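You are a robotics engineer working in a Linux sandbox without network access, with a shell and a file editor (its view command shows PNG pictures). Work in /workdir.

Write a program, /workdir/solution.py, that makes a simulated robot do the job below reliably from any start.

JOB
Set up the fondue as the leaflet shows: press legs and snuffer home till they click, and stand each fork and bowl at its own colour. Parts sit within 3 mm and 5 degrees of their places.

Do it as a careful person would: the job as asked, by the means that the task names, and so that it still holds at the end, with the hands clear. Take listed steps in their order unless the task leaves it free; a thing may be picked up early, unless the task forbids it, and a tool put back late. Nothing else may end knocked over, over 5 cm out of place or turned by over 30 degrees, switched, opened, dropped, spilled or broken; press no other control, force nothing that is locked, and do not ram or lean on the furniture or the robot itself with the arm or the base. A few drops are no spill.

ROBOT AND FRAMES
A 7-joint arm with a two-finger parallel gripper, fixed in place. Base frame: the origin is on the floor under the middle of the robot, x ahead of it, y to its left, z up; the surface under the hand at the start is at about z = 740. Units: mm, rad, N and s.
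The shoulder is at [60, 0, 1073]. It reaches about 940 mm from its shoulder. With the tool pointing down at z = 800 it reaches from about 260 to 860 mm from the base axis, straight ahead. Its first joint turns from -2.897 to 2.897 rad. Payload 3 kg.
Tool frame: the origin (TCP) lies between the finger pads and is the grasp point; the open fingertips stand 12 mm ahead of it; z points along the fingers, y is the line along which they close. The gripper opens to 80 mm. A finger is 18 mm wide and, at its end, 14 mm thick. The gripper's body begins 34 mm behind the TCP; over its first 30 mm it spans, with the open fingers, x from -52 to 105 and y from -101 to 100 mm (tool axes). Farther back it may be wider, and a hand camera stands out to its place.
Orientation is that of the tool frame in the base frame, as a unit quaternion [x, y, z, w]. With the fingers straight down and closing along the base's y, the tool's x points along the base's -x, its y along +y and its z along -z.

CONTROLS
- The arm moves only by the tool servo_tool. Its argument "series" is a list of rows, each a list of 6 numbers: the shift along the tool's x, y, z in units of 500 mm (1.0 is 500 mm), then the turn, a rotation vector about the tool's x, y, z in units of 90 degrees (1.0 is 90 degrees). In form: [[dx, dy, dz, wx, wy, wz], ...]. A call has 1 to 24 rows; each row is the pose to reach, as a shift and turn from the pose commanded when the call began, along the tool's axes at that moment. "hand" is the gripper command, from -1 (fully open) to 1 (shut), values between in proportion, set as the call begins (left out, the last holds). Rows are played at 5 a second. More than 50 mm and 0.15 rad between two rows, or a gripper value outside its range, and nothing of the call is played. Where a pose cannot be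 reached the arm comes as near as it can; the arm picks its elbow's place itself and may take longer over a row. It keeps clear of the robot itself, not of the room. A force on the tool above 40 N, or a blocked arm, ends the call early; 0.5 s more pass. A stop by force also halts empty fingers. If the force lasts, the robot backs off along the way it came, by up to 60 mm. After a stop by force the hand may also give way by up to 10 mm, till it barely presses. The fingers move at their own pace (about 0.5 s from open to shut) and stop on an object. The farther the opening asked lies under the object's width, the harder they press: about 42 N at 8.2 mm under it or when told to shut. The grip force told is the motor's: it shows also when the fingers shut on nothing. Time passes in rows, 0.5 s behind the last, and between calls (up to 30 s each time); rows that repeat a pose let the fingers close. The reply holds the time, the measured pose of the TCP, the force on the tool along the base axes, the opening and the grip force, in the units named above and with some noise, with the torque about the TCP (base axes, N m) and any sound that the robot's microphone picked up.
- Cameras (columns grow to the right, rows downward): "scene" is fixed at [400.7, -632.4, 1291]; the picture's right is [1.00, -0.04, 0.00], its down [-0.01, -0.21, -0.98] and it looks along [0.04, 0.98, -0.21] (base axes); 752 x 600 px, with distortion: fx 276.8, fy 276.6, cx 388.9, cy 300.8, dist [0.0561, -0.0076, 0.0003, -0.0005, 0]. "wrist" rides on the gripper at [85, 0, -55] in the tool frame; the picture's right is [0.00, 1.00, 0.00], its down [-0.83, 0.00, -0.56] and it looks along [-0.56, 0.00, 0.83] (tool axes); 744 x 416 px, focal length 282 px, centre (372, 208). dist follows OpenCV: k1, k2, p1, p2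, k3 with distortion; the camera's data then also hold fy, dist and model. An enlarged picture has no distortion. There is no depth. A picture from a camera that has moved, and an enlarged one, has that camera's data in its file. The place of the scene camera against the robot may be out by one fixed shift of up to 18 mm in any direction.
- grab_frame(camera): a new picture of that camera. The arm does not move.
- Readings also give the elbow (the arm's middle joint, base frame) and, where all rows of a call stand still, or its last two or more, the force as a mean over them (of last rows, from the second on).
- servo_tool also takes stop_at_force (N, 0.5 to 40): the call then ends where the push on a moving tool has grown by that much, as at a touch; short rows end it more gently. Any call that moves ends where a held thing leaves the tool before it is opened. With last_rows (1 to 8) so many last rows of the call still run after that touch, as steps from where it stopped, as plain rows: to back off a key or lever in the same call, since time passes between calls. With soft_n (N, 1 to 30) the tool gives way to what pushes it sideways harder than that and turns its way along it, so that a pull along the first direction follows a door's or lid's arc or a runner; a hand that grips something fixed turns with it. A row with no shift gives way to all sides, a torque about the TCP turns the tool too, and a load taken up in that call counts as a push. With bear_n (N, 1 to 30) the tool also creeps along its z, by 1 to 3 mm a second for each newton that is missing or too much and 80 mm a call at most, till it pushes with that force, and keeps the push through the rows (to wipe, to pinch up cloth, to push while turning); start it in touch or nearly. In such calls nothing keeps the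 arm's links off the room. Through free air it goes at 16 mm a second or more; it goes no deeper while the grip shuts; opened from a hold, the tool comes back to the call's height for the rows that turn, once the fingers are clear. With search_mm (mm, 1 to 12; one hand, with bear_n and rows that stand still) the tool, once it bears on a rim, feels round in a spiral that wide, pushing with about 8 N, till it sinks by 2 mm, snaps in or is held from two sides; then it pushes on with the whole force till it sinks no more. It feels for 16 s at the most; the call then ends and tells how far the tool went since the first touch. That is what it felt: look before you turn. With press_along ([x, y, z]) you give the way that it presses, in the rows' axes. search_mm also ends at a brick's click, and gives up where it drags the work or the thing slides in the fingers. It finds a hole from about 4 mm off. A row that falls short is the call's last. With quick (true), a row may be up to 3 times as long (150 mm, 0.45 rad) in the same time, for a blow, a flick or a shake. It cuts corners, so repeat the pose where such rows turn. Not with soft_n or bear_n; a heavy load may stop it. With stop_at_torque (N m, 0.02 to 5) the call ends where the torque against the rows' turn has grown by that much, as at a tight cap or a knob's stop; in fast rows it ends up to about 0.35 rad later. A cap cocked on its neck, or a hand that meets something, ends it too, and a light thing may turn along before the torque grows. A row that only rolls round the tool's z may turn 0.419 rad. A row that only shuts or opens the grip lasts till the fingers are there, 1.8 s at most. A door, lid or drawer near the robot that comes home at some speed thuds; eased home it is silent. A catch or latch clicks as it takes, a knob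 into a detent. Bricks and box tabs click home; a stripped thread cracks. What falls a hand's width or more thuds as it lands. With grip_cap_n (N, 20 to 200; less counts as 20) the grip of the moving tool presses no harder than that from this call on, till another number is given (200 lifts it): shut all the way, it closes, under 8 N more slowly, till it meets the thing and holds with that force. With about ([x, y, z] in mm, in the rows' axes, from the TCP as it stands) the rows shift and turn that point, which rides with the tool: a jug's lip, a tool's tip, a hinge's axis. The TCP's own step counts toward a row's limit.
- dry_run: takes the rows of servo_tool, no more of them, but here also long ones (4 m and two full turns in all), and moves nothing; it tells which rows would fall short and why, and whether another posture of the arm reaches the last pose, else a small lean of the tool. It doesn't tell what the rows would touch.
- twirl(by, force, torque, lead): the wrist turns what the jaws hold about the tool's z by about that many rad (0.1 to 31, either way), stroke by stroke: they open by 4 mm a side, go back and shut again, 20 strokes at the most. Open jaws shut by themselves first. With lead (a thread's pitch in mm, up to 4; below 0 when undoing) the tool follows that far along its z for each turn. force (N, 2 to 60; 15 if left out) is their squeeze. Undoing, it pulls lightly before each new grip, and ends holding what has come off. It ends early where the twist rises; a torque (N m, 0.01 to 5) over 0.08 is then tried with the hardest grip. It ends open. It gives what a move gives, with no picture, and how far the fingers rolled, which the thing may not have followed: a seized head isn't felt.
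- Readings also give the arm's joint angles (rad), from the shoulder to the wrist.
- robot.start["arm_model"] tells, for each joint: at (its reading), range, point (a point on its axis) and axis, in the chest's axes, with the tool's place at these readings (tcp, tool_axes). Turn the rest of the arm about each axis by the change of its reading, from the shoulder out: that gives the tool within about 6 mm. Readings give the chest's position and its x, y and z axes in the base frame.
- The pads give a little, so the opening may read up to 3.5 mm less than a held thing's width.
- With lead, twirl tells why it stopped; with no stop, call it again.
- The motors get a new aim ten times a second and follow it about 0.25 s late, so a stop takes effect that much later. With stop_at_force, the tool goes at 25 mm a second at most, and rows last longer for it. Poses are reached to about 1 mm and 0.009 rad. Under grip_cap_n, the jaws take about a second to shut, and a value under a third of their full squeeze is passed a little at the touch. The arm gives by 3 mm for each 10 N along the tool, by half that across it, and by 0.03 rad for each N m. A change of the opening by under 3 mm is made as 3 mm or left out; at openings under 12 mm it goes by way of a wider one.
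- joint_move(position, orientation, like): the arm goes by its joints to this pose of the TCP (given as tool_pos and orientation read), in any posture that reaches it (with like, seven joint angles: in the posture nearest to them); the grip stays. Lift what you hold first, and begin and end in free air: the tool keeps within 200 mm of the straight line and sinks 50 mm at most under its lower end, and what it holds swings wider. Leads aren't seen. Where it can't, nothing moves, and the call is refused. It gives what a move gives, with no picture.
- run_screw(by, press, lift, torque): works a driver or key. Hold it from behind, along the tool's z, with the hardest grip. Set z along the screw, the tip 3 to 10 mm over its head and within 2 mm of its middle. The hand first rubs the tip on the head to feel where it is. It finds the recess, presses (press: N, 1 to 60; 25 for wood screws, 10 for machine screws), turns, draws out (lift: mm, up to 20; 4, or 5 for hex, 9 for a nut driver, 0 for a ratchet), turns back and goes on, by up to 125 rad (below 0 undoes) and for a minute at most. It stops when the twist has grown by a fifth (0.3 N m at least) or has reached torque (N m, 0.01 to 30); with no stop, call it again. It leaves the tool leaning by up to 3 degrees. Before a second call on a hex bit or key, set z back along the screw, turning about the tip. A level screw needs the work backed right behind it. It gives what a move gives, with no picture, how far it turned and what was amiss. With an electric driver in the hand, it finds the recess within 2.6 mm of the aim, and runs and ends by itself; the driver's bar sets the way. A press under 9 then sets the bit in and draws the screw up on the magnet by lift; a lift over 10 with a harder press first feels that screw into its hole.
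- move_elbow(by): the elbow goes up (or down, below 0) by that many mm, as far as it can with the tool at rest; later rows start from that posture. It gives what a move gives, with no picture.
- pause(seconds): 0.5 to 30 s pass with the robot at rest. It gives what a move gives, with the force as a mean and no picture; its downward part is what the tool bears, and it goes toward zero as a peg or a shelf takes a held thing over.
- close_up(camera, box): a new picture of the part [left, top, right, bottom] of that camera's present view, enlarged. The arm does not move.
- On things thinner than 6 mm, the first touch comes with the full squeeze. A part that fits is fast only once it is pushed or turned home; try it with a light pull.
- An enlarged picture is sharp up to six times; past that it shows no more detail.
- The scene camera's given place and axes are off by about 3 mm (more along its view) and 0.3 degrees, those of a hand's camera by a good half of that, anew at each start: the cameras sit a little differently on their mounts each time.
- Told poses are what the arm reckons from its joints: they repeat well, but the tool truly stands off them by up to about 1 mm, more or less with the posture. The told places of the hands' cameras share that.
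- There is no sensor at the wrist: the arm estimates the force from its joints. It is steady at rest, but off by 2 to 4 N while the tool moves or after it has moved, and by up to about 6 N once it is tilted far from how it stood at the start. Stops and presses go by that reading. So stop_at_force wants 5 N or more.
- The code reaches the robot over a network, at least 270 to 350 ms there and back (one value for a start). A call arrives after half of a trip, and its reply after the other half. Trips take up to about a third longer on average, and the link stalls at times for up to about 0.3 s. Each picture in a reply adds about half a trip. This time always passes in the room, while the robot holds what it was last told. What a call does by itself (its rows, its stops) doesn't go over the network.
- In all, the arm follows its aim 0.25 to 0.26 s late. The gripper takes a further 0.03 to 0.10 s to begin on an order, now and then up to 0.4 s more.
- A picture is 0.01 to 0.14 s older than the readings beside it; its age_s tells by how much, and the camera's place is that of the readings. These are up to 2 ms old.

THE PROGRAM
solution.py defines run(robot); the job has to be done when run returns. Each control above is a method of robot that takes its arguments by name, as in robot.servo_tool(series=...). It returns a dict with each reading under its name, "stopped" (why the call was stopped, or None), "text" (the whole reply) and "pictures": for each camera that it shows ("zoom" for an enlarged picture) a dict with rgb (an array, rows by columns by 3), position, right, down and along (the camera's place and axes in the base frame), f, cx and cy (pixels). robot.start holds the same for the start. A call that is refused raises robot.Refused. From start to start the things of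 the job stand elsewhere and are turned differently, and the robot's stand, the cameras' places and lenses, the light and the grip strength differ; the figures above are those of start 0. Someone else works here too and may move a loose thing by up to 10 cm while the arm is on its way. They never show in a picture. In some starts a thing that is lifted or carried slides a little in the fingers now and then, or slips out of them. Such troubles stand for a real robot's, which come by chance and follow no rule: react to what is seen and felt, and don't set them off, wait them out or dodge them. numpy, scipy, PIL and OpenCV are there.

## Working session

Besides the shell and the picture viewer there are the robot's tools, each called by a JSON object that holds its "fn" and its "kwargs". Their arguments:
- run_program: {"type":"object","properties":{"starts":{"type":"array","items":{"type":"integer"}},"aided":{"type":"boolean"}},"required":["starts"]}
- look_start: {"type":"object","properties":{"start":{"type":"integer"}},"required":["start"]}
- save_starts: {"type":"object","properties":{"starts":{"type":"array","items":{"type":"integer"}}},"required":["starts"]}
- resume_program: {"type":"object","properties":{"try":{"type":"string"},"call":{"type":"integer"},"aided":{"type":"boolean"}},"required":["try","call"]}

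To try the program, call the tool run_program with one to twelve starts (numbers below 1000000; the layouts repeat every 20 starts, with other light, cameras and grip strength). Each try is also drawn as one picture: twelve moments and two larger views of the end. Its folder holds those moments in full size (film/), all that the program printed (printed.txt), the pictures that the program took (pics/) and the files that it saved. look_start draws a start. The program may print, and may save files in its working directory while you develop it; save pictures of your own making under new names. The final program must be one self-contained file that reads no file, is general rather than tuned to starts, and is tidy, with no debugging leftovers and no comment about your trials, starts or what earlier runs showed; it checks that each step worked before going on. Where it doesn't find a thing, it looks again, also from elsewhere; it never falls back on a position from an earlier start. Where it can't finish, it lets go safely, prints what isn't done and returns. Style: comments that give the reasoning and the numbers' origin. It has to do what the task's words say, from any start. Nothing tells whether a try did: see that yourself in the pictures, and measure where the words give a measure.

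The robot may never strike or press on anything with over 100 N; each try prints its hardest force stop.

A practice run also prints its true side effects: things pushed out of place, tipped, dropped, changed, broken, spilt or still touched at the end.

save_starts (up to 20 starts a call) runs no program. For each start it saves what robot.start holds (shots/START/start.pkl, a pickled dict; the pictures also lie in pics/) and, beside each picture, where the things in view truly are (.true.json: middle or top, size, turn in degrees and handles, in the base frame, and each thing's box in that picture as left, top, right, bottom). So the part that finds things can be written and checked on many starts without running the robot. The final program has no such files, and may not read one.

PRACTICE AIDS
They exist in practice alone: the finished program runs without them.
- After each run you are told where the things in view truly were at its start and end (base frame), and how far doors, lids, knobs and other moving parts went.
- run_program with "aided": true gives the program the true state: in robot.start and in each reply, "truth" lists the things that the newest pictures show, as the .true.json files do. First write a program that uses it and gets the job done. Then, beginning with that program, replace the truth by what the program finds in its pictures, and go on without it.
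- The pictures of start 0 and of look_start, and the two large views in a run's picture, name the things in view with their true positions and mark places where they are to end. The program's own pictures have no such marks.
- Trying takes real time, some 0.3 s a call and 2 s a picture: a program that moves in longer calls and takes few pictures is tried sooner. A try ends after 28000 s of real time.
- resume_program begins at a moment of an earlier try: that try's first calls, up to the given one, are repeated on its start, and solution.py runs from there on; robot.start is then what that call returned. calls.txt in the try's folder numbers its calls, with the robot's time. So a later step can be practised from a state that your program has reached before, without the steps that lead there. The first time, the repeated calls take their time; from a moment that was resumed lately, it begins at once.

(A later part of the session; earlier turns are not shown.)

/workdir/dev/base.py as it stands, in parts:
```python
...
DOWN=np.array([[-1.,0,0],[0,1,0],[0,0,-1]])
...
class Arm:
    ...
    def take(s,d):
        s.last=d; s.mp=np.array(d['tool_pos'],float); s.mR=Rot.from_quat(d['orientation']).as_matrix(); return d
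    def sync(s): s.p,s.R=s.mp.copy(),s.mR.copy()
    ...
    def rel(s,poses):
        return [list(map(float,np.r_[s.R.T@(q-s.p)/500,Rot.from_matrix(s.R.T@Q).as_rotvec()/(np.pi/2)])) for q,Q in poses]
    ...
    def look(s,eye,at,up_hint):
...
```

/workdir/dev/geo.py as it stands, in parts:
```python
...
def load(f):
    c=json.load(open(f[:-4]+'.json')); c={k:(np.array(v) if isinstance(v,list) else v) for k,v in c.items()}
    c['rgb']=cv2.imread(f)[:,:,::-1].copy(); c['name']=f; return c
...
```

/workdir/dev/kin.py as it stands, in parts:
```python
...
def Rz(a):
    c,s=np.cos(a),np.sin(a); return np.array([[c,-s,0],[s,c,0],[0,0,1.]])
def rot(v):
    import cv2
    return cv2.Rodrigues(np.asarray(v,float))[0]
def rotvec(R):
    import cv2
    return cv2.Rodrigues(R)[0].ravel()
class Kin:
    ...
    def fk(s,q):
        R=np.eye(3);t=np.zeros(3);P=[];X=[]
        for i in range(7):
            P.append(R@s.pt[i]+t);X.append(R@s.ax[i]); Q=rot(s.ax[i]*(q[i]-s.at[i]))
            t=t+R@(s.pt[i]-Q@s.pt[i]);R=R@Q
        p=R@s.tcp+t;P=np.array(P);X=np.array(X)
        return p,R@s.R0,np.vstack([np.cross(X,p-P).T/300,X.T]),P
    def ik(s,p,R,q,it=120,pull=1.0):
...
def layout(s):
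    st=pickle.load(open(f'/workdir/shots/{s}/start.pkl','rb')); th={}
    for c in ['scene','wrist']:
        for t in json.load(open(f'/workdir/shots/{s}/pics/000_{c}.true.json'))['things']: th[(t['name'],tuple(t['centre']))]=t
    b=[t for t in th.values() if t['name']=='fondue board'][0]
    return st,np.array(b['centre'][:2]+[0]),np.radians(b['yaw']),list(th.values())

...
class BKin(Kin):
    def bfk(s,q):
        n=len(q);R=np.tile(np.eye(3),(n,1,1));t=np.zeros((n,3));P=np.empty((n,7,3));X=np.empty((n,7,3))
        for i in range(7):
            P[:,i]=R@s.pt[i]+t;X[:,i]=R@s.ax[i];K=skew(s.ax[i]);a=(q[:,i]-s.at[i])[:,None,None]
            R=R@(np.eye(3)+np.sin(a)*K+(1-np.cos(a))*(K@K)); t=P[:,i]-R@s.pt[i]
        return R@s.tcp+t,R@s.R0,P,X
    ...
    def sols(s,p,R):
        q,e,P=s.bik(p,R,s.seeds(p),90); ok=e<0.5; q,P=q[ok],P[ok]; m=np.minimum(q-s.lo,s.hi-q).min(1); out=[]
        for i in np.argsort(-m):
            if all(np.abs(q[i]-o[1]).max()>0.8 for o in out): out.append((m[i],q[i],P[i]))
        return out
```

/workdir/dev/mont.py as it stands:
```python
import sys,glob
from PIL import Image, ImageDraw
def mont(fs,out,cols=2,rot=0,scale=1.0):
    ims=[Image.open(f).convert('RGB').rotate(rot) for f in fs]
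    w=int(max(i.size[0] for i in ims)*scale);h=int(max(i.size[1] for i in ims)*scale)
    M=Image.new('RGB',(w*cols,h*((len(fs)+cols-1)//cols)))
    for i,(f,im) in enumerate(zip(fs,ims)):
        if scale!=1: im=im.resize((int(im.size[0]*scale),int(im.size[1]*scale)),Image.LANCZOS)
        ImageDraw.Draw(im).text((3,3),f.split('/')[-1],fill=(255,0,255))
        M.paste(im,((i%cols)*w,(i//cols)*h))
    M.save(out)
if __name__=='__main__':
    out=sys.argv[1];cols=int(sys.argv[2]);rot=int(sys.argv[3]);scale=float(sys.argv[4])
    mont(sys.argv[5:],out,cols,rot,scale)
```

```bash
cd /workdir
cat > dev/ex5.py <<'EOF'
def run(robot):
    A=Arm(robot)
    bx=np.array([510.3,49.7,0.]); B=Rz(np.radians(-90))
    W=lambda x,y,z: bx+B@np.array([x,y,z],float)
    def show(n,d):
        print(n,d['t'],d['tool_pos'],d['orientation'],'F',d['wrist_force'],'gap',d['finger_gap'],d['grasp_force'],d['stopped'],[l for l in d['text'].split('\n') if not any(l.startswith(k) for k in ('t:','tool_pos','orient','wrist_f','moment','finger','grasp_','joint','elbow','chest'))])
    def go(n,p,R=None,**kw):
        A.sync(); show(n,A.go(p,R,**kw))
    def jm(p,R,like=None):
        kw={} if like is None else dict(like=like)
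        d=A.take(robot.joint_move(position=list(map(float,p)),orientation=list(Rot.from_matrix(R).as_quat()),**kw)); show('jm',d); print('   ',like,d['joint angles'])
    jm(W(395,-135,880),DOWN,[-.8,0.2,0,2.4,0,0.6,-.8])
    jm(W(395,-135,880),DOWN,[-.3,0.2,-.5,2.4,0,0.6,-.8])
    jm(W(395,-135,860),DOWN,[-.8,0.2,0,2.4,0,0.6,-.8])
    go('down',W(395,-135,766),DOWN); go('grip',W(395,-135,766),hand=1,hold=3)
    go('lift',W(395,-135,880)); robot.grab_frame(camera='wrist')
    jm(W(0,0,880),DOWN,[.1,0,0,2.3,0,0.8,.1])
    go('hover',W(0,0,800),DOWN); go('hover',W(0,0,795),DOWN); robot.grab_frame(camera='wrist')
    go('set',W(0,0,778),stop_at_force=6); go('open',A.mp,hand=-0.8,hold=2); go('up',W(0,0,880))
    go('over',W(395,-45,880),DOWN,hand=0); go('down',W(395,-45,769.5),DOWN); go('grip',A.mp,hand=1,hold=3)
    go('lift',W(395,-45,880)); go('over',W(0,0,880)); go('hover',W(0,0,830),DOWN);go('hover',W(0,0,826),DOWN); robot.grab_frame(camera='wrist')
    go('touch',W(0,0,806),stop_at_force=6)
    go('press',W(0,0,798),stop_at_force=32)
    go('open',A.mp,hand=0,hold=2); go('up',W(0,0,900)); robot.grab_frame(camera='wrist')
    R=Rz(np.pi/2)@DOWN
    go('over',W(373,40,900),R,hand=0.3); go('down',W(373,40,806),R); robot.grab_frame(camera='wrist'); go('grip',A.mp,hand=1,hold=3)
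    go('lift',W(373,40,920)); go('over',W(43.84,43.84,920),DOWN); go('hover',W(43.84,43.84,845),DOWN); go('hover',W(43.84,43.84,836),DOWN);robot.grab_frame(camera='wrist'); robot.close_up(camera='wrist',box=[300,160,444,240])
    go('touch',W(43.84,43.84,818),stop_at_force=6)
    go('press',W(43.84,43.84,810),stop_at_force=32)
    go('open',A.mp,hand=0.3,hold=2); go('up',W(43.84,43.84,920)); robot.grab_frame(camera='wrist')
EOF
cat dev/base.py dev/ex5.py > solution.py
python3 -c "
import pickle,numpy as np
from scipy.spatial.transform import Rotation as Rot
for s in range(0,20,3):
    d=pickle.load(open(f'shots/{s}/start.pkl','rb')); c=d['pictures']['wrist']; R=Rot.from_quat(d['orientation']).as_matrix()
    print((R.T@(c['position']-d['tool_pos'])).round(2),(R.T@c['along']).round(4),c['f'],c['cx'],c['cy'],d['pictures']['scene']['f'])
"
```

```text
[ 85.3   -0.83 -54.5 ] [-5.625e-01 -3.000e-04  8.268e-01] 281.8 372.0 208.0 276.8
[ 84.3   -0.12 -54.6 ] [-5.620e-01 -6.000e-04  8.271e-01] 281.8 372.0 208.0 271.6
[ 84.6   1.1 -54.6] [-0.5625 -0.0009  0.8268] 281.8 372.0 208.0 353.7
[ 84.8  -0.5 -54.7] [-5.623e-01  3.000e-04  8.270e-01] 281.8 372.0 208.0 244.9
[ 84.6   1.1 -54.6] [-0.5605 -0.0012  0.8281] 281.8 372.0 208.0 333.8
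[ 85.49  -0.8  -54.67] [-5.620e-01 -4.000e-04  8.272e-01] 281.8 372.0 208.0 315.3
[ 85.9  -0.4 -54.7] [-5.610e-01  2.000e-04  8.278e-01] 281.8 372.0 208.0 290.9
```

{"fn": "run_program", "kwargs": {"starts": [9], "aided": true}}

```text
start 9: the program ran to its end; ended at 66 s after 42 calls; force stops 2, the hardest at 130 N; side effects: none; picture: runs/008_start9/film.png
truly, at the start (base frame, mm): fondue board middle [510.0, 50.0, 777.0], turned -90.0 degrees; fondue burner middle [375.0, -345.0, 761.0], turned -90.0 degrees; pot ring middle [410.0, -203.0, 756.0], turned -90.0 degrees; fondue pot middle [578.0, -210.0, 781.0], turned -90.0 degrees; fondue fork middle [475.0, 478.0, 764.0], turned -91.0 degrees; fondue fork middle [475.0, 447.0, 764.0], turned -91.0 degrees; fondue fork middle [474.0, 416.0, 764.0], turned -91.0 degrees; fondue fork middle [473.0, 385.0, 764.0], turned -91.0 degrees; fondue fork middle [473.0, 354.0, 764.0], turned -91.0 degrees; fondue fork middle [472.0, 323.0, 764.0], turned -91.0 degrees; sauce bowl middle [370.0, 264.0, 762.0], turned -91.0 degrees; sauce bowl middle [470.0, 262.0, 762.0], turned -91.0 degrees; sauce bowl middle [570.0, 260.0, 762.0], turned -91.0 degrees; burner snuffer middle [465.0, -345.0, 757.0], turned -90.0 degrees; stove leg middle [550.0, -323.0, 786.0], turned -90.0 degrees; stove leg middle [550.0, -367.0, 786.0], turned -90.0 degrees
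truly, at the end (base frame, mm): fondue board middle [510.0, 50.0, 777.0], turned -90.0 degrees; fondue burner middle [509.0, 51.0, 777.0], turned -91.0 degrees; pot ring middle [410.0, -203.0, 756.0], turned -90.0 degrees; fondue pot middle [578.0, -210.0, 781.0], turned -90.0 degrees; fondue fork middle [475.0, 478.0, 764.0], turned -91.0 degrees; fondue fork middle [475.0, 447.0, 764.0], turned -91.0 degrees; fondue fork middle [474.0, 416.0, 764.0], turned -91.0 degrees; fondue fork middle [473.0, 385.0, 764.0], turned -91.0 degrees; fondue fork middle [473.0, 354.0, 764.0], turned -91.0 degrees; fondue fork middle [472.0, 323.0, 764.0], turned -91.0 degrees; sauce bowl middle [370.0, 264.0, 762.0], turned -91.0 degrees; sauce bowl middle [470.0, 262.0, 762.0], turned -91.0 degrees; sauce bowl middle [570.0, 260.0, 762.0], turned -91.0 degrees; burner snuffer middle [509.0, 51.0, 800.0], turned -91.0 degrees; stove leg middle [554.0, 6.0, 803.0], turned 180.0 degrees; stove leg middle [550.0, -367.0, 786.0], turned -90.0 degrees
ow 1: the force on the tool changed by as much as was asked; the commanded pose now lies on the row's line, as far along as the tool got"]
open 41.0 [510.1, 50.5, 811.8] [0.004, 1.0, -0.001, 0.003] F [-0.6, 0.2, 3.8] gap 39.8 0.1 None ['mean force: [-0.05, -0.06, 3.04]', 'stops so far: 2, the hardest at 130 N']
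up 42.2 [510.1, 49.2, 899.4] [0.004, 1.0, -0.002, 0.003] F [0.3, 0.0, 0.5] gap 39.8 0.1 None ['stops so far: 2, the hardest at 130 N']
over 46.0 [552.4, -322.9, 900.6] [0.71, -0.705, -0.001, 0.001] F [0.2, -0.2, 0.9] gap 27.8 0.1 None ['stops so far: 2, the hardest at 130 N']
down 47.7 [550.3, -323.0, 805.2] [-0.705, 0.71, -0.001, -0.001] F [0.8, -0.2, -0.1] gap 27.8 0.1 None ['stops so far: 2, the hardest at 130 N']
grip 50.0 [550.4, -322.9, 805.4] [-0.705, 0.71, -0.001, -0.001] F [0.7, -0.2, 0.6] gap 12.6 39.0 None ['mean force: [0.82, -0.2, 0.37]', 'stops so far: 2, the hardest at 130 N']
lift 51.6 [549.6, -324.0, 920.7] [-0.705, 0.709, 0.0, -0.001] F [0.0, 0.1, 1.1] gap 12.6 39.1 None ['stops so far: 2, the hardest at 130 N']
over 54.9 [554.4, 6.1, 920.4] [-0.003, 1.0, 0.0, 0.002] F [0.4, -1.2, 0.0] gap 12.6 39.5 None ['stops so far: 2, the hardest at 130 N']
hover 56.1 [553.3, 6.3, 844.0] [0.001, 1.0, 0.0, 0.001] F [0.2, -0.6, 0.4] gap 12.6 39.3 None ['stops so far: 2, the hardest at 130 N']
hover 57.2 [554.2, 5.3, 836.5] [0.001, 1.0, 0.0, 0.001] F [-0.3, -0.4, 0.9] gap 12.6 38.8 None ['stops so far: 2, the hardest at 130 N']
stopped stopped in row 1: the force on the tool changed by as much as was asked; the commanded pose now lies on the row's line, as far along as the tool got
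touch 60.0 [554.5, 5.8, 822.5] [0.001, 1.0, 0.0, 0.0] F [1.9, -0.6, 0.0] gap 12.6 39.0 stopped in row 1: the force on the tool changed by as much as was asked; the commanded pose now lies on the row's line, as far along as the tool got ['heard: snap', 'stops so far: 2, the hardest at 130 N', "stopped in row 1: the force on the tool changed by as much as was asked; the commanded pose now lies on the row's line, as far along as the tool got"]
press 61.4 [554.6, 5.8, 822.5] [0.001, 1.0, 0.0, 0.0] F [-6.7, -2.4, 27.8] gap 12.6 38.9 None ['stops so far: 2, the hardest at 130 N']
open 64.3 [554.5, 5.7, 822.4] [0.001, 1.0, 0.0, 0.0] F [1.2, -0.7, 0.5] gap 27.6 0.0 None ['mean force: [0.88, -0.57, 0.65]', 'stops so far: 2, the hardest at 130 N']
up 65.8 [553.8, 6.0, 908.3] [0.001, 1.0, 0.0, 0.001] F [-0.3, -0.6, 0.4] gap 27.6 0.1 None ['stops so far: 2, the hardest at 130 N']
```

```bash
cd /workdir; head -32 runs/008_start9/printed.txt | cut -c1-420;  python3 dev/mont.py pics/a.png 2 180 1 $(ls runs/008_start9/pics/*.png | sed -n '4,5p;7p;9p')
```

```text
jm 3.4 [375.0, -345.6, 880.2] [0.0, 1.0, 0.0, 0.001] F [0.7, 0.2, 1.5] gap 80.0 0.0 None []
    [-0.8, 0.2, 0, 2.4, 0, 0.6, -0.8] [-0.801, 0.106, -0.031, 2.512, 0.009, 0.524, -0.84]
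jm 5.1 [375.1, -345.6, 880.1] [0.0, 1.0, 0.0, 0.001] F [0.3, -0.1, 0.4] gap 80.0 0.0 None []
    [-0.3, 0.2, -0.5, 2.4, 0, 0.6, -0.8] [-0.415, 0.117, -0.405, 2.51, 0.093, 0.525, -0.899]
jm 6.7 [375.4, -345.2, 860.1] [0.0, 1.0, -0.001, 0.0] F [0.4, 0.2, 2.5] gap 80.0 0.0 None []
    [-0.8, 0.2, 0, 2.4, 0, 0.6, -0.8] [-0.693, 0.161, -0.131, 2.512, 0.045, 0.471, -0.864]
down 8.2 [374.8, -345.5, 766.1] [0.0, 1.0, -0.002, 0.0] F [0.8, 1.3, 4.9] gap 79.6 0.1 None []
grip 10.0 [375.7, -345.0, 766.6] [0.001, 1.0, -0.001, 0.0] F [0.0, 0.1, 3.4] gap 55.4 39.1 None ['mean force: [-0.17, 0.19, 3.63]']
lift 11.5 [374.9, -345.3, 879.0] [0.001, 1.0, 0.001, -0.001] F [1.7, -0.7, -0.3] gap 55.4 38.7 None []
jm 14.7 [510.6, 50.7, 880.7] [0.001, 1.0, 0.0, 0.0] F [1.2, -1.1, 1.4] gap 0.0 29.8 the held thing left the tool; the commanded pose is now the measured one ['stopped: the held thing left the tool; the commanded pose is now the measured one']
    [0.1, 0, 0, 2.3, 0, 0.8, 0.1] [0.031, 0.073, 0.08, 2.557, -0.012, 0.511, 0.124]
stopped stopped in row 2: the force on the tool passed its limit at 130 N (the readings are from after the stop); the commanded pose is now the measured one
hover 16.2 [511.0, 50.3, 812.2] [0.001, 1.0, -0.001, -0.001] F [0.9, 0.2, 1.9] gap 0.0 30.4 stopped in row 2: the force on the tool passed its limit at 130 N (the readings are from after the stop); the commanded pose is now the measured one ['stops so far: 1, the hardest at 130 N', 'stopped in row 2: the force on the tool passed its limit at 130 N (the readings are from after the stop); the commanded pose is now the 
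stopped stopped in row 1: the force on the tool passed its limit at 46 N (the readings are from after the stop); the commanded pose is now the measured one
hover 17.4 [511.9, 50.3, 812.2] [0.002, 1.0, -0.007, 0.001] F [0.4, -0.3, 1.8] gap 0.0 29.9 stopped in row 1: the force on the tool passed its limit at 46 N (the readings are from after the stop); the commanded pose is now the measured one ['stops so far: 2, the hardest at 130 N', 'stopped in row 1: the force on the tool passed its limit at 46 N (the readings are from after the stop); the commanded pose is now the me
stopped stopped in row 1: the force on the tool changed by as much as was asked; the commanded pose now lies on the row's line, as far along as the tool got
set 19.2 [512.0, 50.4, 811.8] [0.002, 1.0, -0.004, 0.002] F [-1.4, -0.7, 3.4] gap 0.0 30.8 stopped in row 1: the force on the tool changed by as much as was asked; the commanded pose now lies on the row's line, as far along as the tool got ['stops so far: 2, the hardest at 130 N', "stopped in row 1: the force on the tool changed by as much as was asked; the commanded pose now lies on the row's line, as far along as t
open 21.1 [512.8, 50.7, 812.8] [0.002, 1.0, -0.007, 0.003] F [1.4, -0.5, 4.0] gap 72.0 0.0 None ['mean force: [0.99, -0.32, 4.24]', 'stops so far: 2, the hardest at 130 N']
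up 22.4 [509.8, 49.2, 878.6] [0.002, 1.0, -0.005, 0.003] F [0.4, -0.7, 1.3] gap 72.0 0.1 None ['stops so far: 2, the hardest at 130 N']
over 25.2 [465.6, -346.2, 878.7] [-0.001, 1.0, 0.002, -0.001] F [0.5, 0.6, 1.7] gap 39.8 0.1 None ['stops so far: 2, the hardest at 130 N']
down 26.6 [465.8, -344.6, 769.7] [-0.001, 1.0, 0.001, -0.001] F [-0.4, -0.3, 6.7] gap 39.8 0.2 None ['stops so far: 2, the hardest at 130 N']
grip 28.5 [465.6, -344.5, 769.8] [-0.001, 1.0, 0.001, -0.001] F [1.3, -0.9, 2.2] gap 14.8 39.2 None ['mean force: [1.46, -0.77, 2.23]', 'stops so far: 2, the hardest at 130 N']
lift 29.9 [464.8, -344.5, 880.1] [-0.001, 1.0, 0.001, -0.002] F [0.0, 0.1, 0.8] gap 14.8 39.4 None ['stops so far: 2, the hardest at 130 N']
over 32.6 [511.8, 49.3, 879.5] [-0.001, 1.0, 0.001, -0.001] F [-0.3, -0.5, 0.8] gap 14.8 38.6 None ['stops so far: 2, the hardest at 130 N']
hover 33.8 [510.7, 49.0, 828.9] [-0.001, 1.0, 0.001, -0.001] F [-0.1, -0.9, 0.7] gap 14.8 38.7 None ['stops so far: 2, the hardest at 130 N']
hover 34.9 [509.7, 49.6, 826.9] [0.004, 1.0, -0.003, 0.003] F [0.7, -1.2, 1.2] gap 14.8 38.5 None ['stops so far: 2, the hardest at 130 N']
stopped stopped in row 1: the force on the tool changed by as much as was asked; the commanded pose now lies on the row's line, as far along as the tool got
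touch 37.0 [510.3, 49.5, 817.4] [0.004, 1.0, -0.002, 0.003] F [0.5, -1.3, 0.6] gap 14.8 38.7 stopped in row 1: the force on the tool changed by as much as was asked; the commanded pose now lies on the row's line, as far along as the tool got ['stops so far: 2, the hardest at 130 N', "stopped in row 1: the force on the tool changed by as much as was asked; the commanded pose now lies on the row's line, as far along as
stopped stopped in row 1: the force on the tool changed by as much as was asked; the commanded pose now lies on the row's line, as far along as the tool got
press 38.9 [511.1, 49.5, 811.7] [0.004, 1.0, -0.002, 0.003] F [0.0, -0.4, 4.4] gap 14.8 39.2 stopped in row 1: the force on the tool changed by as much as was asked; the commanded pose now lies on the row's line, as far along as the tool got ['heard: snap', 'stops so far: 2, the hardest at 130 N', "stopped in row 1: the force on the tool changed by as much as was asked; the commanded pose now lies on the row's line, 
open 41.0 [510.1, 50.5, 811.8] [0.004, 1.0, -0.001, 0.003] F [-0.6, 0.2, 3.8] gap 39.8 0.1 None ['mean force: [-0.05, -0.06, 3.04]', 'stops so far: 2, the hardest at 130 N']
up 42.2 [510.1, 49.2, 899.4] [0.004, 1.0, -0.002, 0.003] F [0.3, 0.0, 0.5] gap 39.8 0.1 None ['stops so far: 2, the hardest at 130 N']
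```

View /workdir/pics/a.png

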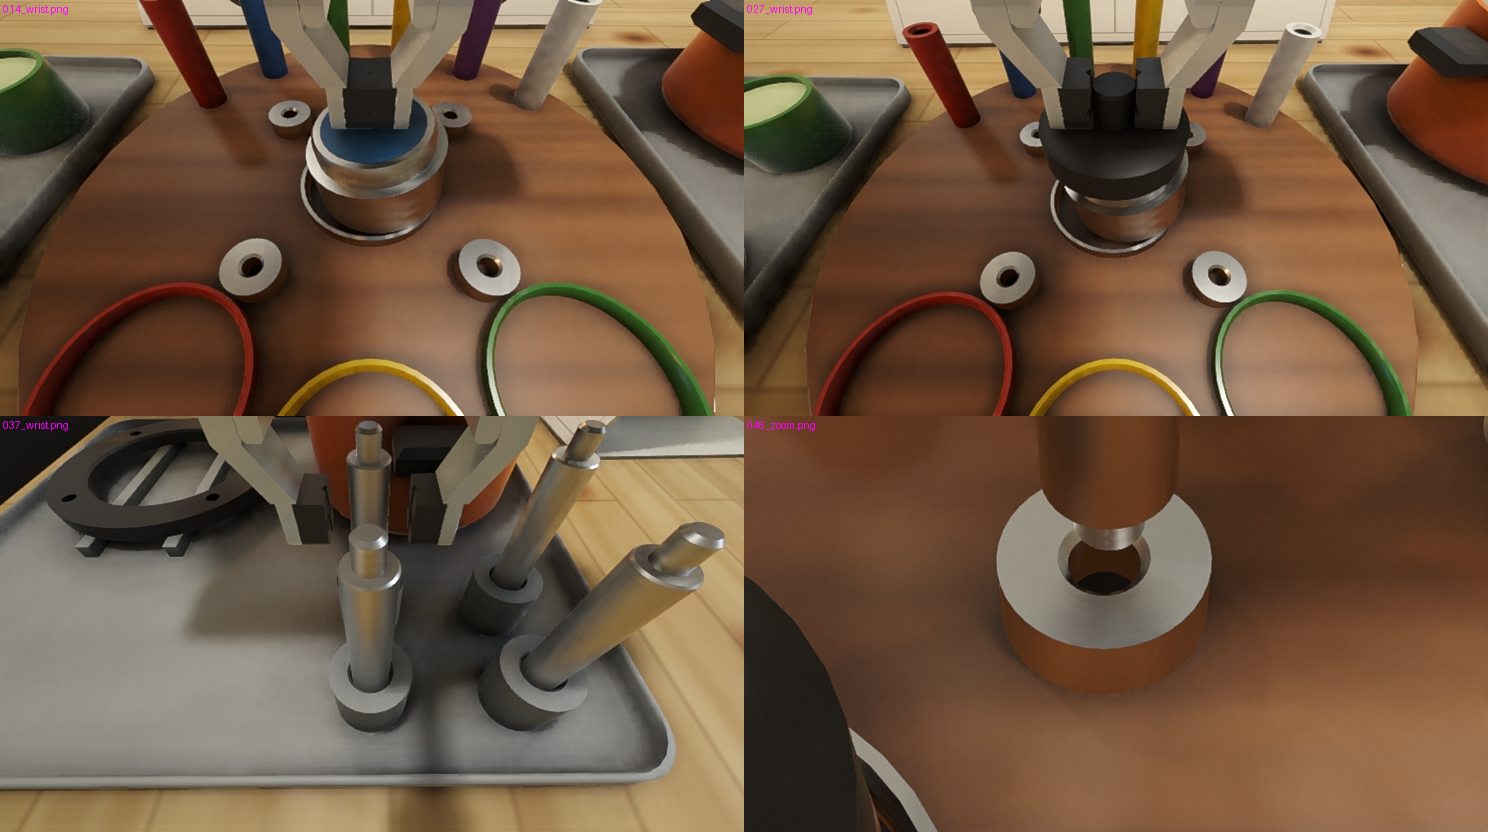

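```bash
cd /workdir
cat > dev/ex6.py <<'EOF'
def run(robot):
    A=Arm(robot)
    bx=np.array([453,50,0.]); B=Rz(np.radians(-91))
    W=lambda x,y,z: bx+B@np.array([x,y,z],float)
    def tool(az,tilt,cam_top=False):
        az=np.radians(az-91);tilt=np.radians(tilt)
        h=np.array([np.cos(az),np.sin(az),0]); z=h*np.sin(tilt)-np.array([0,0,np.cos(tilt)])
        x=-(h*np.cos(tilt)+np.array([0,0,np.sin(tilt)]))
        if cam_top: x=-x
        return np.c_[x,np.cross(z,x),z]
    log=[]
    def go(p,R,**kw):
        q0=A.last['joint angles']; d=A.go(p,R,**kw)
        log.append(dict(q0=q0,q1=d['joint angles'],p=list(p),R=R.tolist(),mp=d['tool_pos'],o=d['orientation'],t=d['t']))
        print(d['t'],(A.mp-p).round(1),Rot.from_matrix(A.mR@R.T).as_rotvec().round(3),d['joint angles'],d['wrist_force'],d['stopped'])
    def jm(p,R,like):
        try:
            d=A.take(robot.joint_move(position=list(map(float,p)),orientation=list(Rot.from_matrix(R).as_quat()),like=like)); print('jm',d['t'],like,d['joint angles'],(A.mp-p).round(1),d['stopped']); A.p,A.R=np.array(p),R
        except robot.Refused as e: print('refused',e)
    go(W(0,0,1000),tool(90,0)); go(W(395,-135,900),tool(90,0)); go(W(0,0,900),tool(90,0)); go(W(-300,-100,900),tool(90,20)); go(W(0,-110,900),tool(110,22))
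    go(W(0,0,900),tool(90,0))
    for dx in (0.3,0.3,0.3,-0.3,-0.3,-0.3,1,-1): go(A.p+[dx,dx,0],A.R)
    go(A.p,A.R,hold=5)
    go(A.p+[0,0,-30],A.R,stop_at_force=8)
    go(W(-214,-135,1000),tool(90,22))
    jm(W(-214,-135,1000),tool(90,22),[1.6,0.3,-0.7,2.6,2.0,0.1,-0.8])
    go(W(-214,-135,860),tool(90,22)); go(W(-150,-160,860),tool(80,22)); go(W(0,-140,860),tool(70,22)); go(W(0,-110,830),tool(70,22))
    r=robot.dry_run(series=A.rel([(W(0,-110,788),tool(70,22)),(W(0,-200,788),tool(70,40))])); print(r)
    go(W(0,-110,1000),tool(70,22))
    jm(W(-300,-100,1050),tool(90,20),[1.72,0.4,-0.53,2.3,0.6,0.3,0.6])
    jm(W(22,116,1100),tool(160,70,True),[0.04,0.24,-0.33,2.37,1.5,1.29,0.57])
    go(W(22,116,950),tool(160,70,True))
    go(W(22,60,1100),tool(160,70,True))
    jm(W(0,50,1050),tool(90,0),[0,0,0,2.2,0,1,0])
    p,R=A.look(W(40,130,1000),W(40,290,860),B[:,1]+np.array([0,0,1.])); go(p,R); c=robot.grab_frame(camera='wrist')
    robot.close_up(camera='wrist',box=[300,173,424,243])
    json.dump(log,open('log.json','w'))
EOF
cat dev/base.py dev/ex6.py > solution.py
```

```text
(no output)
```

{"fn": "run_program", "kwargs": {"starts": [13], "aided": true}}

```text
start 13: the program ran to its end; ended at 59 s after 32 calls; force stops 0; side effects: none; picture: runs/009_start13/film.png
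truly, at the start (base frame, mm): fondue board middle [453.0, 50.0, 777.0], turned -91.0 degrees; fondue burner middle [325.0, -345.0, 761.0], turned -90.0 degrees; pot ring middle [360.0, -203.0, 756.0], turned -90.0 degrees; fondue pot middle [528.0, -210.0, 781.0], turned -90.0 degrees; fondue fork middle [421.0, 478.0, 764.0], turned -89.0 degrees; fondue fork middle [422.0, 447.0, 764.0], turned -89.0 degrees; fondue fork middle [422.0, 416.0, 764.0], turned -89.0 degrees; fondue fork middle [423.0, 385.0, 764.0], turned -89.0 degrees; fondue fork middle [423.0, 354.0, 764.0], turned -89.0 degrees; fondue fork middle [423.0, 323.0, 764.0], turned -89.0 degrees; sauce bowl middle [324.0, 261.0, 762.0], turned -89.0 degrees; sauce bowl middle [424.0, 262.0, 762.0], turned -89.0 degrees; sauce bowl middle [524.0, 263.0, 762.0], turned -89.0 degrees; burner snuffer middle [415.0, -345.0, 757.0], turned -90.0 degrees; stove leg middle [500.0, -323.0, 786.0], turned -90.0 degrees; stove leg middle [500.0, -367.0, 786.0], turned -90.0 degrees
truly, at the end (base frame, mm): fondue board middle [453.0, 50.0, 777.0], turned -91.0 degrees; fondue burner middle [325.0, -345.0, 761.0], turned -90.0 degrees; pot ring middle [360.0, -203.0, 756.0], turned -90.0 degrees; fondue pot middle [528.0, -210.0, 781.0], turned -90.0 degrees; fondue fork middle [421.0, 478.0, 764.0], turned -89.0 degrees; fondue fork middle [422.0, 447.0, 764.0], turned -89.0 degrees; fondue fork middle [422.0, 416.0, 764.0], turned -89.0 degrees; fondue fork middle [423.0, 385.0, 764.0], turned -89.0 degrees; fondue fork middle [423.0, 354.0, 764.0], turned -89.0 degrees; fondue fork middle [423.0, 323.0, 764.0], turned -89.0 degrees; sauce bowl middle [324.0, 261.0, 762.0], turned -89.0 degrees;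 sauce bowl middle [424.0, 262.0, 762.0], turned -89.0 degrees; sauce bowl middle [524.0, 263.0, 762.0], turned -89.0 degrees; burner snuffer middle [415.0, -345.0, 757.0], turned -90.0 degrees; stove leg middle [500.0, -323.0, 786.0], turned -90.0 degrees; stove leg middle [500.0, -367.0, 786.0], turned -90.0 degrees
ntre': [421.0, 478.0, 764.0], 'size': [12.0, 12.0, 210.0], 'yaw': -89.0, 'tilt': 90, 'foot_top_z': [758.0, 770.0]}, {'name': 'fondue fork', 'centre': [422.0, 447.0, 764.0], 'size': [12.0, 12.0, 210.0], 'yaw': -89.0, 'tilt': 90, 'foot_top_z': [758.0, 770.0]}, {'name': 'fondue fork', 'centre': [422.0, 416.0, 764.0], 'size': [12.0, 12.0, 210.0], 'yaw': -89.0, 'tilt': 90, 'foot_top_z': [758.0, 770.0]}, {'name': 'fondue fork', 'centre': [423.0, 385.0, 764.0], 'size': [12.0, 12.0, 210.0], 'yaw': -89.0, 'tilt': 90, 'foot_top_z': [758.0, 770.0]}, {'name': 'fondue fork', 'centre': [423.0, 354.0, 764.0], 'size': [12.0, 12.0, 210.0], 'yaw': -89.0, 'tilt': 90, 'foot_top_z': [758.0, 770.0]}, {'name': 'fondue fork', 'centre': [423.0, 323.0, 764.0], 'size': [12.0, 12.0, 210.0], 'yaw': -89.0, 'tilt': 90, 'foot_top_z': [758.0, 770.0]}, {'name': 'sauce bowl', 'centre': [324.0, 261.0, 762.0], 'size': [56.0, 56.0, 36.0], 'yaw': -89.0, 'tilt': 0, 'foot_top_z': [744.0, 780.0]}, {'name': 'sauce bowl', 'centre': [424.0, 262.0, 762.0], 'size': [56.0, 56.0, 36.0], 'yaw': -89.0, 'tilt': 0, 'foot_top_z': [744.0, 780.0]}, {'name': 'sauce bowl', 'centre': [524.0, 263.0, 762.0], 'size': [56.0, 56.0, 36.0], 'yaw': -89.0, 'tilt': 0, 'foot_top_z': [744.0, 780.0]}, {'name': 'burner snuffer', 'centre': [415.0, -345.0, 757.0], 'size': [56.0, 56.0, 27.0], 'yaw': -90.0, 'tilt': 0, 'foot_top_z': [744.0, 771.0]}, {'name': 'stove leg', 'centre': [500.0, -323.0, 786.0], 'size': [13.0, 13.0, 84.0], 'yaw':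 -90.0, 'tilt': 0, 'foot_top_z': [744.0, 828.0]}, {'name': 'stove leg', 'centre': [500.0, -367.0, 786.0], 'size': [13.0, 13.0, 84.0], 'yaw': -90.0, 'tilt': 0, 'foot_top_z': [744.0, 828.0]}], 'pictures': {}}
43.7 [-14.5 164.5   0.3] [ 0.002 -0.002  0.198] [0.084, -0.883, 0.864, 2.944, 0.513, 0.681, 0.595] [0.0, 0.5, -0.2] None
jm 46.0 [1.72, 0.4, -0.53, 2.3, 0.6, 0.3, 0.6] [0.787, -0.325, 0.147, 2.538, -0.347, 0.749, 1.183] [0. 0. 0.] None
jm 49.3 [0.04, 0.24, -0.33, 2.37, 1.5, 1.29, 0.57] [-0.278, -0.115, -0.016, 2.365, 1.339, 1.3, 0.941] [ 0.2 -0.6  0.1] None
51.0 [-0.6  0.2 -0.4] [ 0.003 -0.002  0.001] [-0.267, 0.192, -0.014, 2.382, 1.45, 1.237, 0.602] [0.4, -0.2, -0.4] None
52.9 [-0.2  0.   0.2] [ 0. -0.  0.] [-0.347, -0.278, 0.012, 2.531, 1.316, 1.332, 0.923] [1.1, -1.0, -2.4] None
jm 55.8 [0, 0, 0, 2.2, 0, 1, 0] [0.042, -0.279, 0.066, 2.431, 0.021, 0.99, 0.108] [0.9 0.3 0.3] None
57.6 [0.3 0.6 0.8] [-0.002  0.002  0.003] [-0.009, 0.23, 0.019, 2.129, -0.024, 0.529, 0.044] [-0.4, 1.2, -0.9] None
```

```bash
cd /workdir; cut -c1-900 runs/009_start13/printed.txt | head -24; python3 dev/mont.py pics/a.png 2 180 1 $(ls runs/009_start13/pics/*.png | tail -2)
```

```text
0.9 [-0.5  0.  -0.4] [-0.    -0.002  0.001] [0.155, -0.365, -0.028, 2.655, -0.012, 0.85, 0.152] [-0.1, 1.2, -0.7] None
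4.6 [ 0.8  0.6 -0.4] [-0.002  0.002  0.001] [-0.232, -0.063, -0.716, 2.646, -0.084, 0.545, -0.859] [-0.4, 0.6, -0.2] None
8.2 [ 0.1 -1.1 -0.1] [-0.002  0.     0.001] [0.182, -0.122, -0.061, 2.735, -0.017, 0.531, 0.152] [-0.3, -0.4, -0.6] None
10.7 [-0.6  0.1  0.4] [ 0.001 -0.003 -0.001] [0.272, 0.017, 0.592, 2.609, -0.789, 0.398, 1.595] [0.3, -0.7, 0.8] None
14.0 [ 5.5 99.6 -0.3] [ 0.     0.012 -0.113] [0.77, -0.365, -0.569, 3.03, -1.328, 0.188, 1.267] [-0.2, 0.0, 0.3] None
15.9 [ 4.5 86.9 -1.5] [ 0.     0.014 -0.115] [1.281, -0.091, -0.97, 2.649, -0.129, 0.559, 0.555] [-1.8, -0.2, -0.8] None
16.9 [ 4.1 86.8 -1.8] [-0.004  0.01  -0.115] [1.279, -0.089, -0.969, 2.649, -0.136, 0.559, 0.562] [-1.1, 0.8, 0.2] None
18.0 [ 3.8 86.5 -1.8] [-0.004  0.01  -0.115] [1.279, -0.089, -0.969, 2.649, -0.136, 0.559, 0.562] [-1.1, 0.8, 0.2] None
19.2 [ 4.5 86.6 -1.9] [-0.004  0.01  -0.115] [1.281, -0.084, -0.969, 2.646, -0.129, 0.559, 0.557] [-1.7, 0.8, -0.3] None
20.5 [ 4.7 86.8 -1.9] [-0.004  0.01  -0.115] [1.281, -0.084, -0.969, 2.648, -0.129, 0.559, 0.557] [-1.6, 0.7, -0.3] None
21.6 [ 4.  86.6 -2. ] [-0.004  0.01  -0.115] [1.279, -0.089, -0.967, 2.649, -0.136, 0.559, 0.562] [-1.0, 0.6, -0.5] None
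22.6 [ 4.3 87.  -1.9] [-0.004  0.01  -0.115] [1.279, -0.089, -0.967, 2.649, -0.136, 0.559, 0.562] [-0.9, 0.6, -0.5] None
23.7 [ 4.5 86.6 -1.6] [-0.004  0.01  -0.115] [1.281, -0.084, -0.969, 2.646, -0.129, 0.559, 0.557] [-1.3, 0.8, -0.4] None
24.8 [ 4.3 86.9 -2. ] [-0.004  0.01  -0.115] [1.278, -0.089, -0.967, 2.649, -0.136, 0.559, 0.562] [-1.0, 1.1, -0.5] None
26.9 [ 4.4 87.  -1.9] [-0.004  0.01  -0.115] [1.278, -0.087, -0.967, 2.649, -0.136, 0.559, 0.562] [-1.0, 1.1, -0.4] None
29.0 [ 3.7 86.7 -1.7] [-0.004  0.01  -0.115] [1.3, 0.056, -0.951, 2.658, 0.105, 0.464, 0.389] [-1.0, 0.2, 0.8] None
31.4 [ 30.9 101.    0.2] [-0.003  0.011 -0.116] [1.445, -0.211, -0.469, 2.52, -0.656, 0.75, 1.581] [0.5, -0.5, -0.5] None
jm 34.8 [1.6, 0.3, -0.7, 2.6, 2.0, 0.1, -0.8] [0.096, -0.789, 0.923, 2.869, 0.518, 0.628, 0.543] [ 0. -0.  0.] None
36.5 [ 0.3  0.9 -0.5] [-0.002 -0.    -0.001] [-0.539, -0.36, 1.639, 2.93, 0.394, 0.026, 0.757] [0.5, 0.2, 0.6] None
38.1 [ 3.8  8.9 -0.3] [-0.    -0.004  0.023] [-0.295, -0.452, 1.552, 3.035, 0.859, 0.089, 0.583] [0.5, 0.6, 0.4] None
39.3 [-13.2 158.6  -0.6] [-0.    -0.004  0.197] [-0.298, -0.45, 1.552, 3.035, 0.857, 0.089, 0.579] [0.2, 1.0, 0.1] None
40.7 [-13.5 164.8  -0.2] [-0.    -0.004  0.197] [-0.922, -0.347, 2.025, 2.96, 0.688, -0.099, 0.625] [-1.4, 0.8, 0.8] None
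{'stopped': None, 'text': "would fall short: row 2 (row 2: the arm would meet the robot's body; short by 20.0 mm and 0.07 rad; another posture of the arm reaches the last pose)", 'would fall short': "row 2 (row 2: the arm would meet the robot's body; short by 20.0 mm and 0.07 rad; another posture of the arm reaches the last pose)", 'truth': [{'name': 'fondue board', 'centre': [453.0, 50.0, 777.0], 'size': [280.0, 280.0, 75.0], 'yaw': -91.0, 'tilt': 0, 'foot_top_z': [740.0, 815.0]}, {'name': 'fondue burner', 'centre': [325.0, -345.0, 761.0], 'size': [56.0, 56.0, 35.0], 'yaw': -90.0, 'tilt': 0, 'foot_top_z': [744.0, 779.0]}, {'name': 'pot ring', 'centre': [360.0, -203.0, 756.0], 'size': [146.0, 146.0, 9.0], 'yaw': -90.0, 'tilt': 0, 'foot_top_z': [752.0, 761.0]}, {'name': 'fondue pot', 'centre': [528.0, -210.0, 781.0], 'size': [176.0, 130.0, 75.0], 'yaw': -90.0, 'tilt': 0, 'foot_top_z': [74
43.7 [-14.5 164.5   0.3] [ 0.002 -0.002  0.198] [0.084, -0.883, 0.864, 2.944, 0.513, 0.681, 0.595] [0.0, 0.5, -0.2] None
```

View /workdir/pics/a.png

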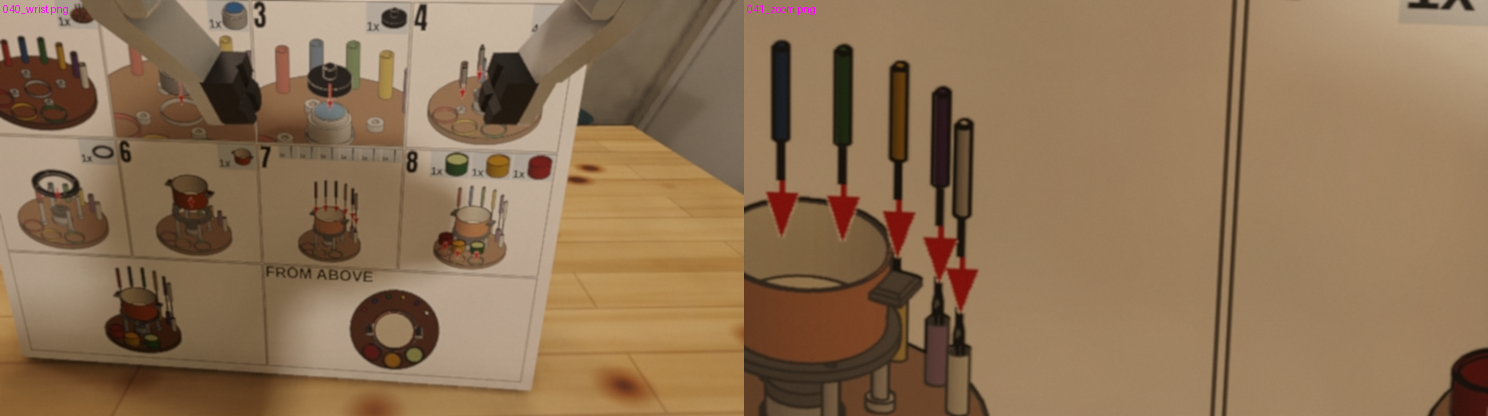

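```bash
cd /workdir
ls runs/009_start13; cat > dev/k3.py <<'EOF'
import sys; sys.path.insert(0,'dev')
from kin import *
st,o,yaw,th=layout(13); K=BKin(st)
L=json.load(open('runs/009_start13/log.json'))
def sim(q,p,R,W=np.ones(7)):
    a,A,J,P=K.fk(q); rv=rotvec(A.T@R); n=30; q=np.array(q)
    for i in range(1,n+1):
        pp=a+(p-a)*i/n; RR=A@rot(rv*i/n)
        for k in range(3):
            b,B,J,P=K.fk(q); e=np.r_[(pp-b)/300,rotvec(RR@B.T)]; Jw=J*W
            q=q+W*(Jw.T@np.linalg.solve(Jw@Jw.T+1e-5*np.eye(6),e))
    return q
for l in L:
    if np.abs(np.array(l['q0'])-l['q1']).max()<0.1: continue
    p=np.array(l['mp']);R=Rot.from_quat(l['o']).as_matrix()
    q=sim(l['q0'],p,R); print(np.array(l['q1']).round(2),(q-l['q1']).round(2), 'fk err',np.linalg.norm(K.fk(l['q1'])[0]-p).round(1))
EOF
python3 dev/k3.py
```

```text
calls.txt
film
film.png
log.json
pics
printed.txt
solution.py
[ 0.16 -0.36 -0.03  2.66 -0.01  0.85  0.15] [ 0. -0. -0.  0. -0. -0.  0.] fk err 0.4
[-0.23 -0.06 -0.72  2.65 -0.08  0.55 -0.86] [ 0.02 -0.   -0.02 -0.   -0.    0.    0.  ] fk err 0.9
[ 0.18 -0.12 -0.06  2.74 -0.02  0.53  0.15] [ 0.02 -0.   -0.02 -0.   -0.01 -0.    0.  ] fk err 0.8
[ 0.27  0.02  0.59  2.61 -0.79  0.4   1.6 ] [ 0.01 -0.   -0.01  0.    0.   -0.   -0.  ] fk err 0.6
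[ 0.77 -0.36 -0.57  3.03 -1.33  0.19  1.27] [-0.53  0.01  0.64  0.08  0.56 -0.18 -0.4 ] fk err 0.6
[ 1.28 -0.09 -0.97  2.65 -0.13  0.56  0.56] [ 0.06 -0.01 -0.06 -0.   -0.02  0.    0.01] fk err 0.7
[ 1.3   0.06 -0.95  2.66  0.1   0.46  0.39] [ 0.01  0.   -0.01  0.   -0.   -0.    0.  ] fk err 0.4
[ 1.44 -0.21 -0.47  2.52 -0.66  0.75  1.58] [-0.05  0.    0.05  0.    0.01 -0.   -0.01] fk err 0.9
[-0.54 -0.36  1.64  2.93  0.39  0.03  0.76] [-0.   -0.01  0.01 -0.    0.03  0.   -0.02] fk err 0.3
[-0.3  -0.45  1.55  3.04  0.86  0.09  0.58] [ 0.05  0.04 -0.13  0.04 -0.32 -0.04  0.22] fk err 0.2
[-0.92 -0.35  2.02  2.96  0.69 -0.1   0.62] [ 0.    0.   -0.   -0.    0.01 -0.   -0.01] fk err 0.8
[ 0.08 -0.88  0.86  2.94  0.51  0.68  0.6 ] [-0.09 -0.09  0.11 -0.02  0.16  0.06 -0.12] fk err 0.4
[-0.27  0.19 -0.01  2.38  1.45  1.24  0.6 ] [-0.   -0.    0.01  0.    0.    0.   -0.  ] fk err 1.0
[-0.35 -0.28  0.01  2.53  1.32  1.33  0.92] [ 0.05  0.   -0.05  0.   -0.01 -0.01  0.  ] fk err 0.4
[-0.01  0.23  0.02  2.13 -0.02  0.53  0.04] [-0.  0.  0. -0. -0.  0.  0.] fk err 1.1
```

```bash
cd /workdir
cat > dev/ex7.py <<'EOF'
def run(robot):
    A=Arm(robot); K=BKin(robot.start); d=np.radians
    o=np.array([453,50,0.]); yaw=d(-91); W=lambda x,y,z: o+Rz(yaw)@np.array([x,y,z],float)
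    def jm(p,R,like):
        q0=np.array(A.last['joint angles'])
        path=K.bfk(q0+(like-q0)*np.linspace(0,1,20)[:,None])[0]; u=p-path[0]; u/=np.linalg.norm(u)+1e-9
        dev=np.linalg.norm((path-path[0])-np.outer((path-path[0])@u,u),axis=1).max(); sink=min(p[2],path[0,2])-path[:,2].min()
        try:
            t0=A.last['t']; r=A.take(robot.joint_move(position=list(map(float,p)),orientation=list(Rot.from_matrix(R).as_quat()),like=list(map(float,like))))
            print('jm dt %.1f dev %d sink %d'%(r['t']-t0,dev,sink),like.round(2),'diff',(r['joint angles']-like).round(2),r['stopped']); A.p,A.R=np.array(p),R
        except robot.Refused as e: print('refused dev %d sink %d'%(dev,sink),like.round(2),e)
    for p,R in ((W(-214,-135,1000),tool(yaw+d(90),d(22))),(W(0,-110,1000),tool(yaw+d(70),d(22))),(W(300,-50,1000),tool(yaw+d(90),0))):
        print('pose',p)
        for m,q,P in K.sols(p,R)[:5]:
            if P[3][2]>1200: jm(p,R,q)
    # self-motion in steps
    p,R=W(-214,-135,950),tool(yaw+d(90),d(22))
    q=K.ik(p,R,[.6,0,0,2.5,0,.5,.6])[0]; jm(p,R,q)
    for k in range(7):
        q=np.array(A.last['joint angles'])
        for i in range(10):
            J=K.fk(q)[2]; n=np.linalg.svd(J)[2][-1]; n=n*np.sign(n[0]) if k+i==0 else n*np.sign(n@nl); nl=n
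            q=K.ik(p,R,q+0.05*n,it=3,pull=0)[0]
        jm(p,R,q)
EOF
cat dev/base.py dev/kin.py dev/ex7.py > solution.py
```

```text
(no output)
```

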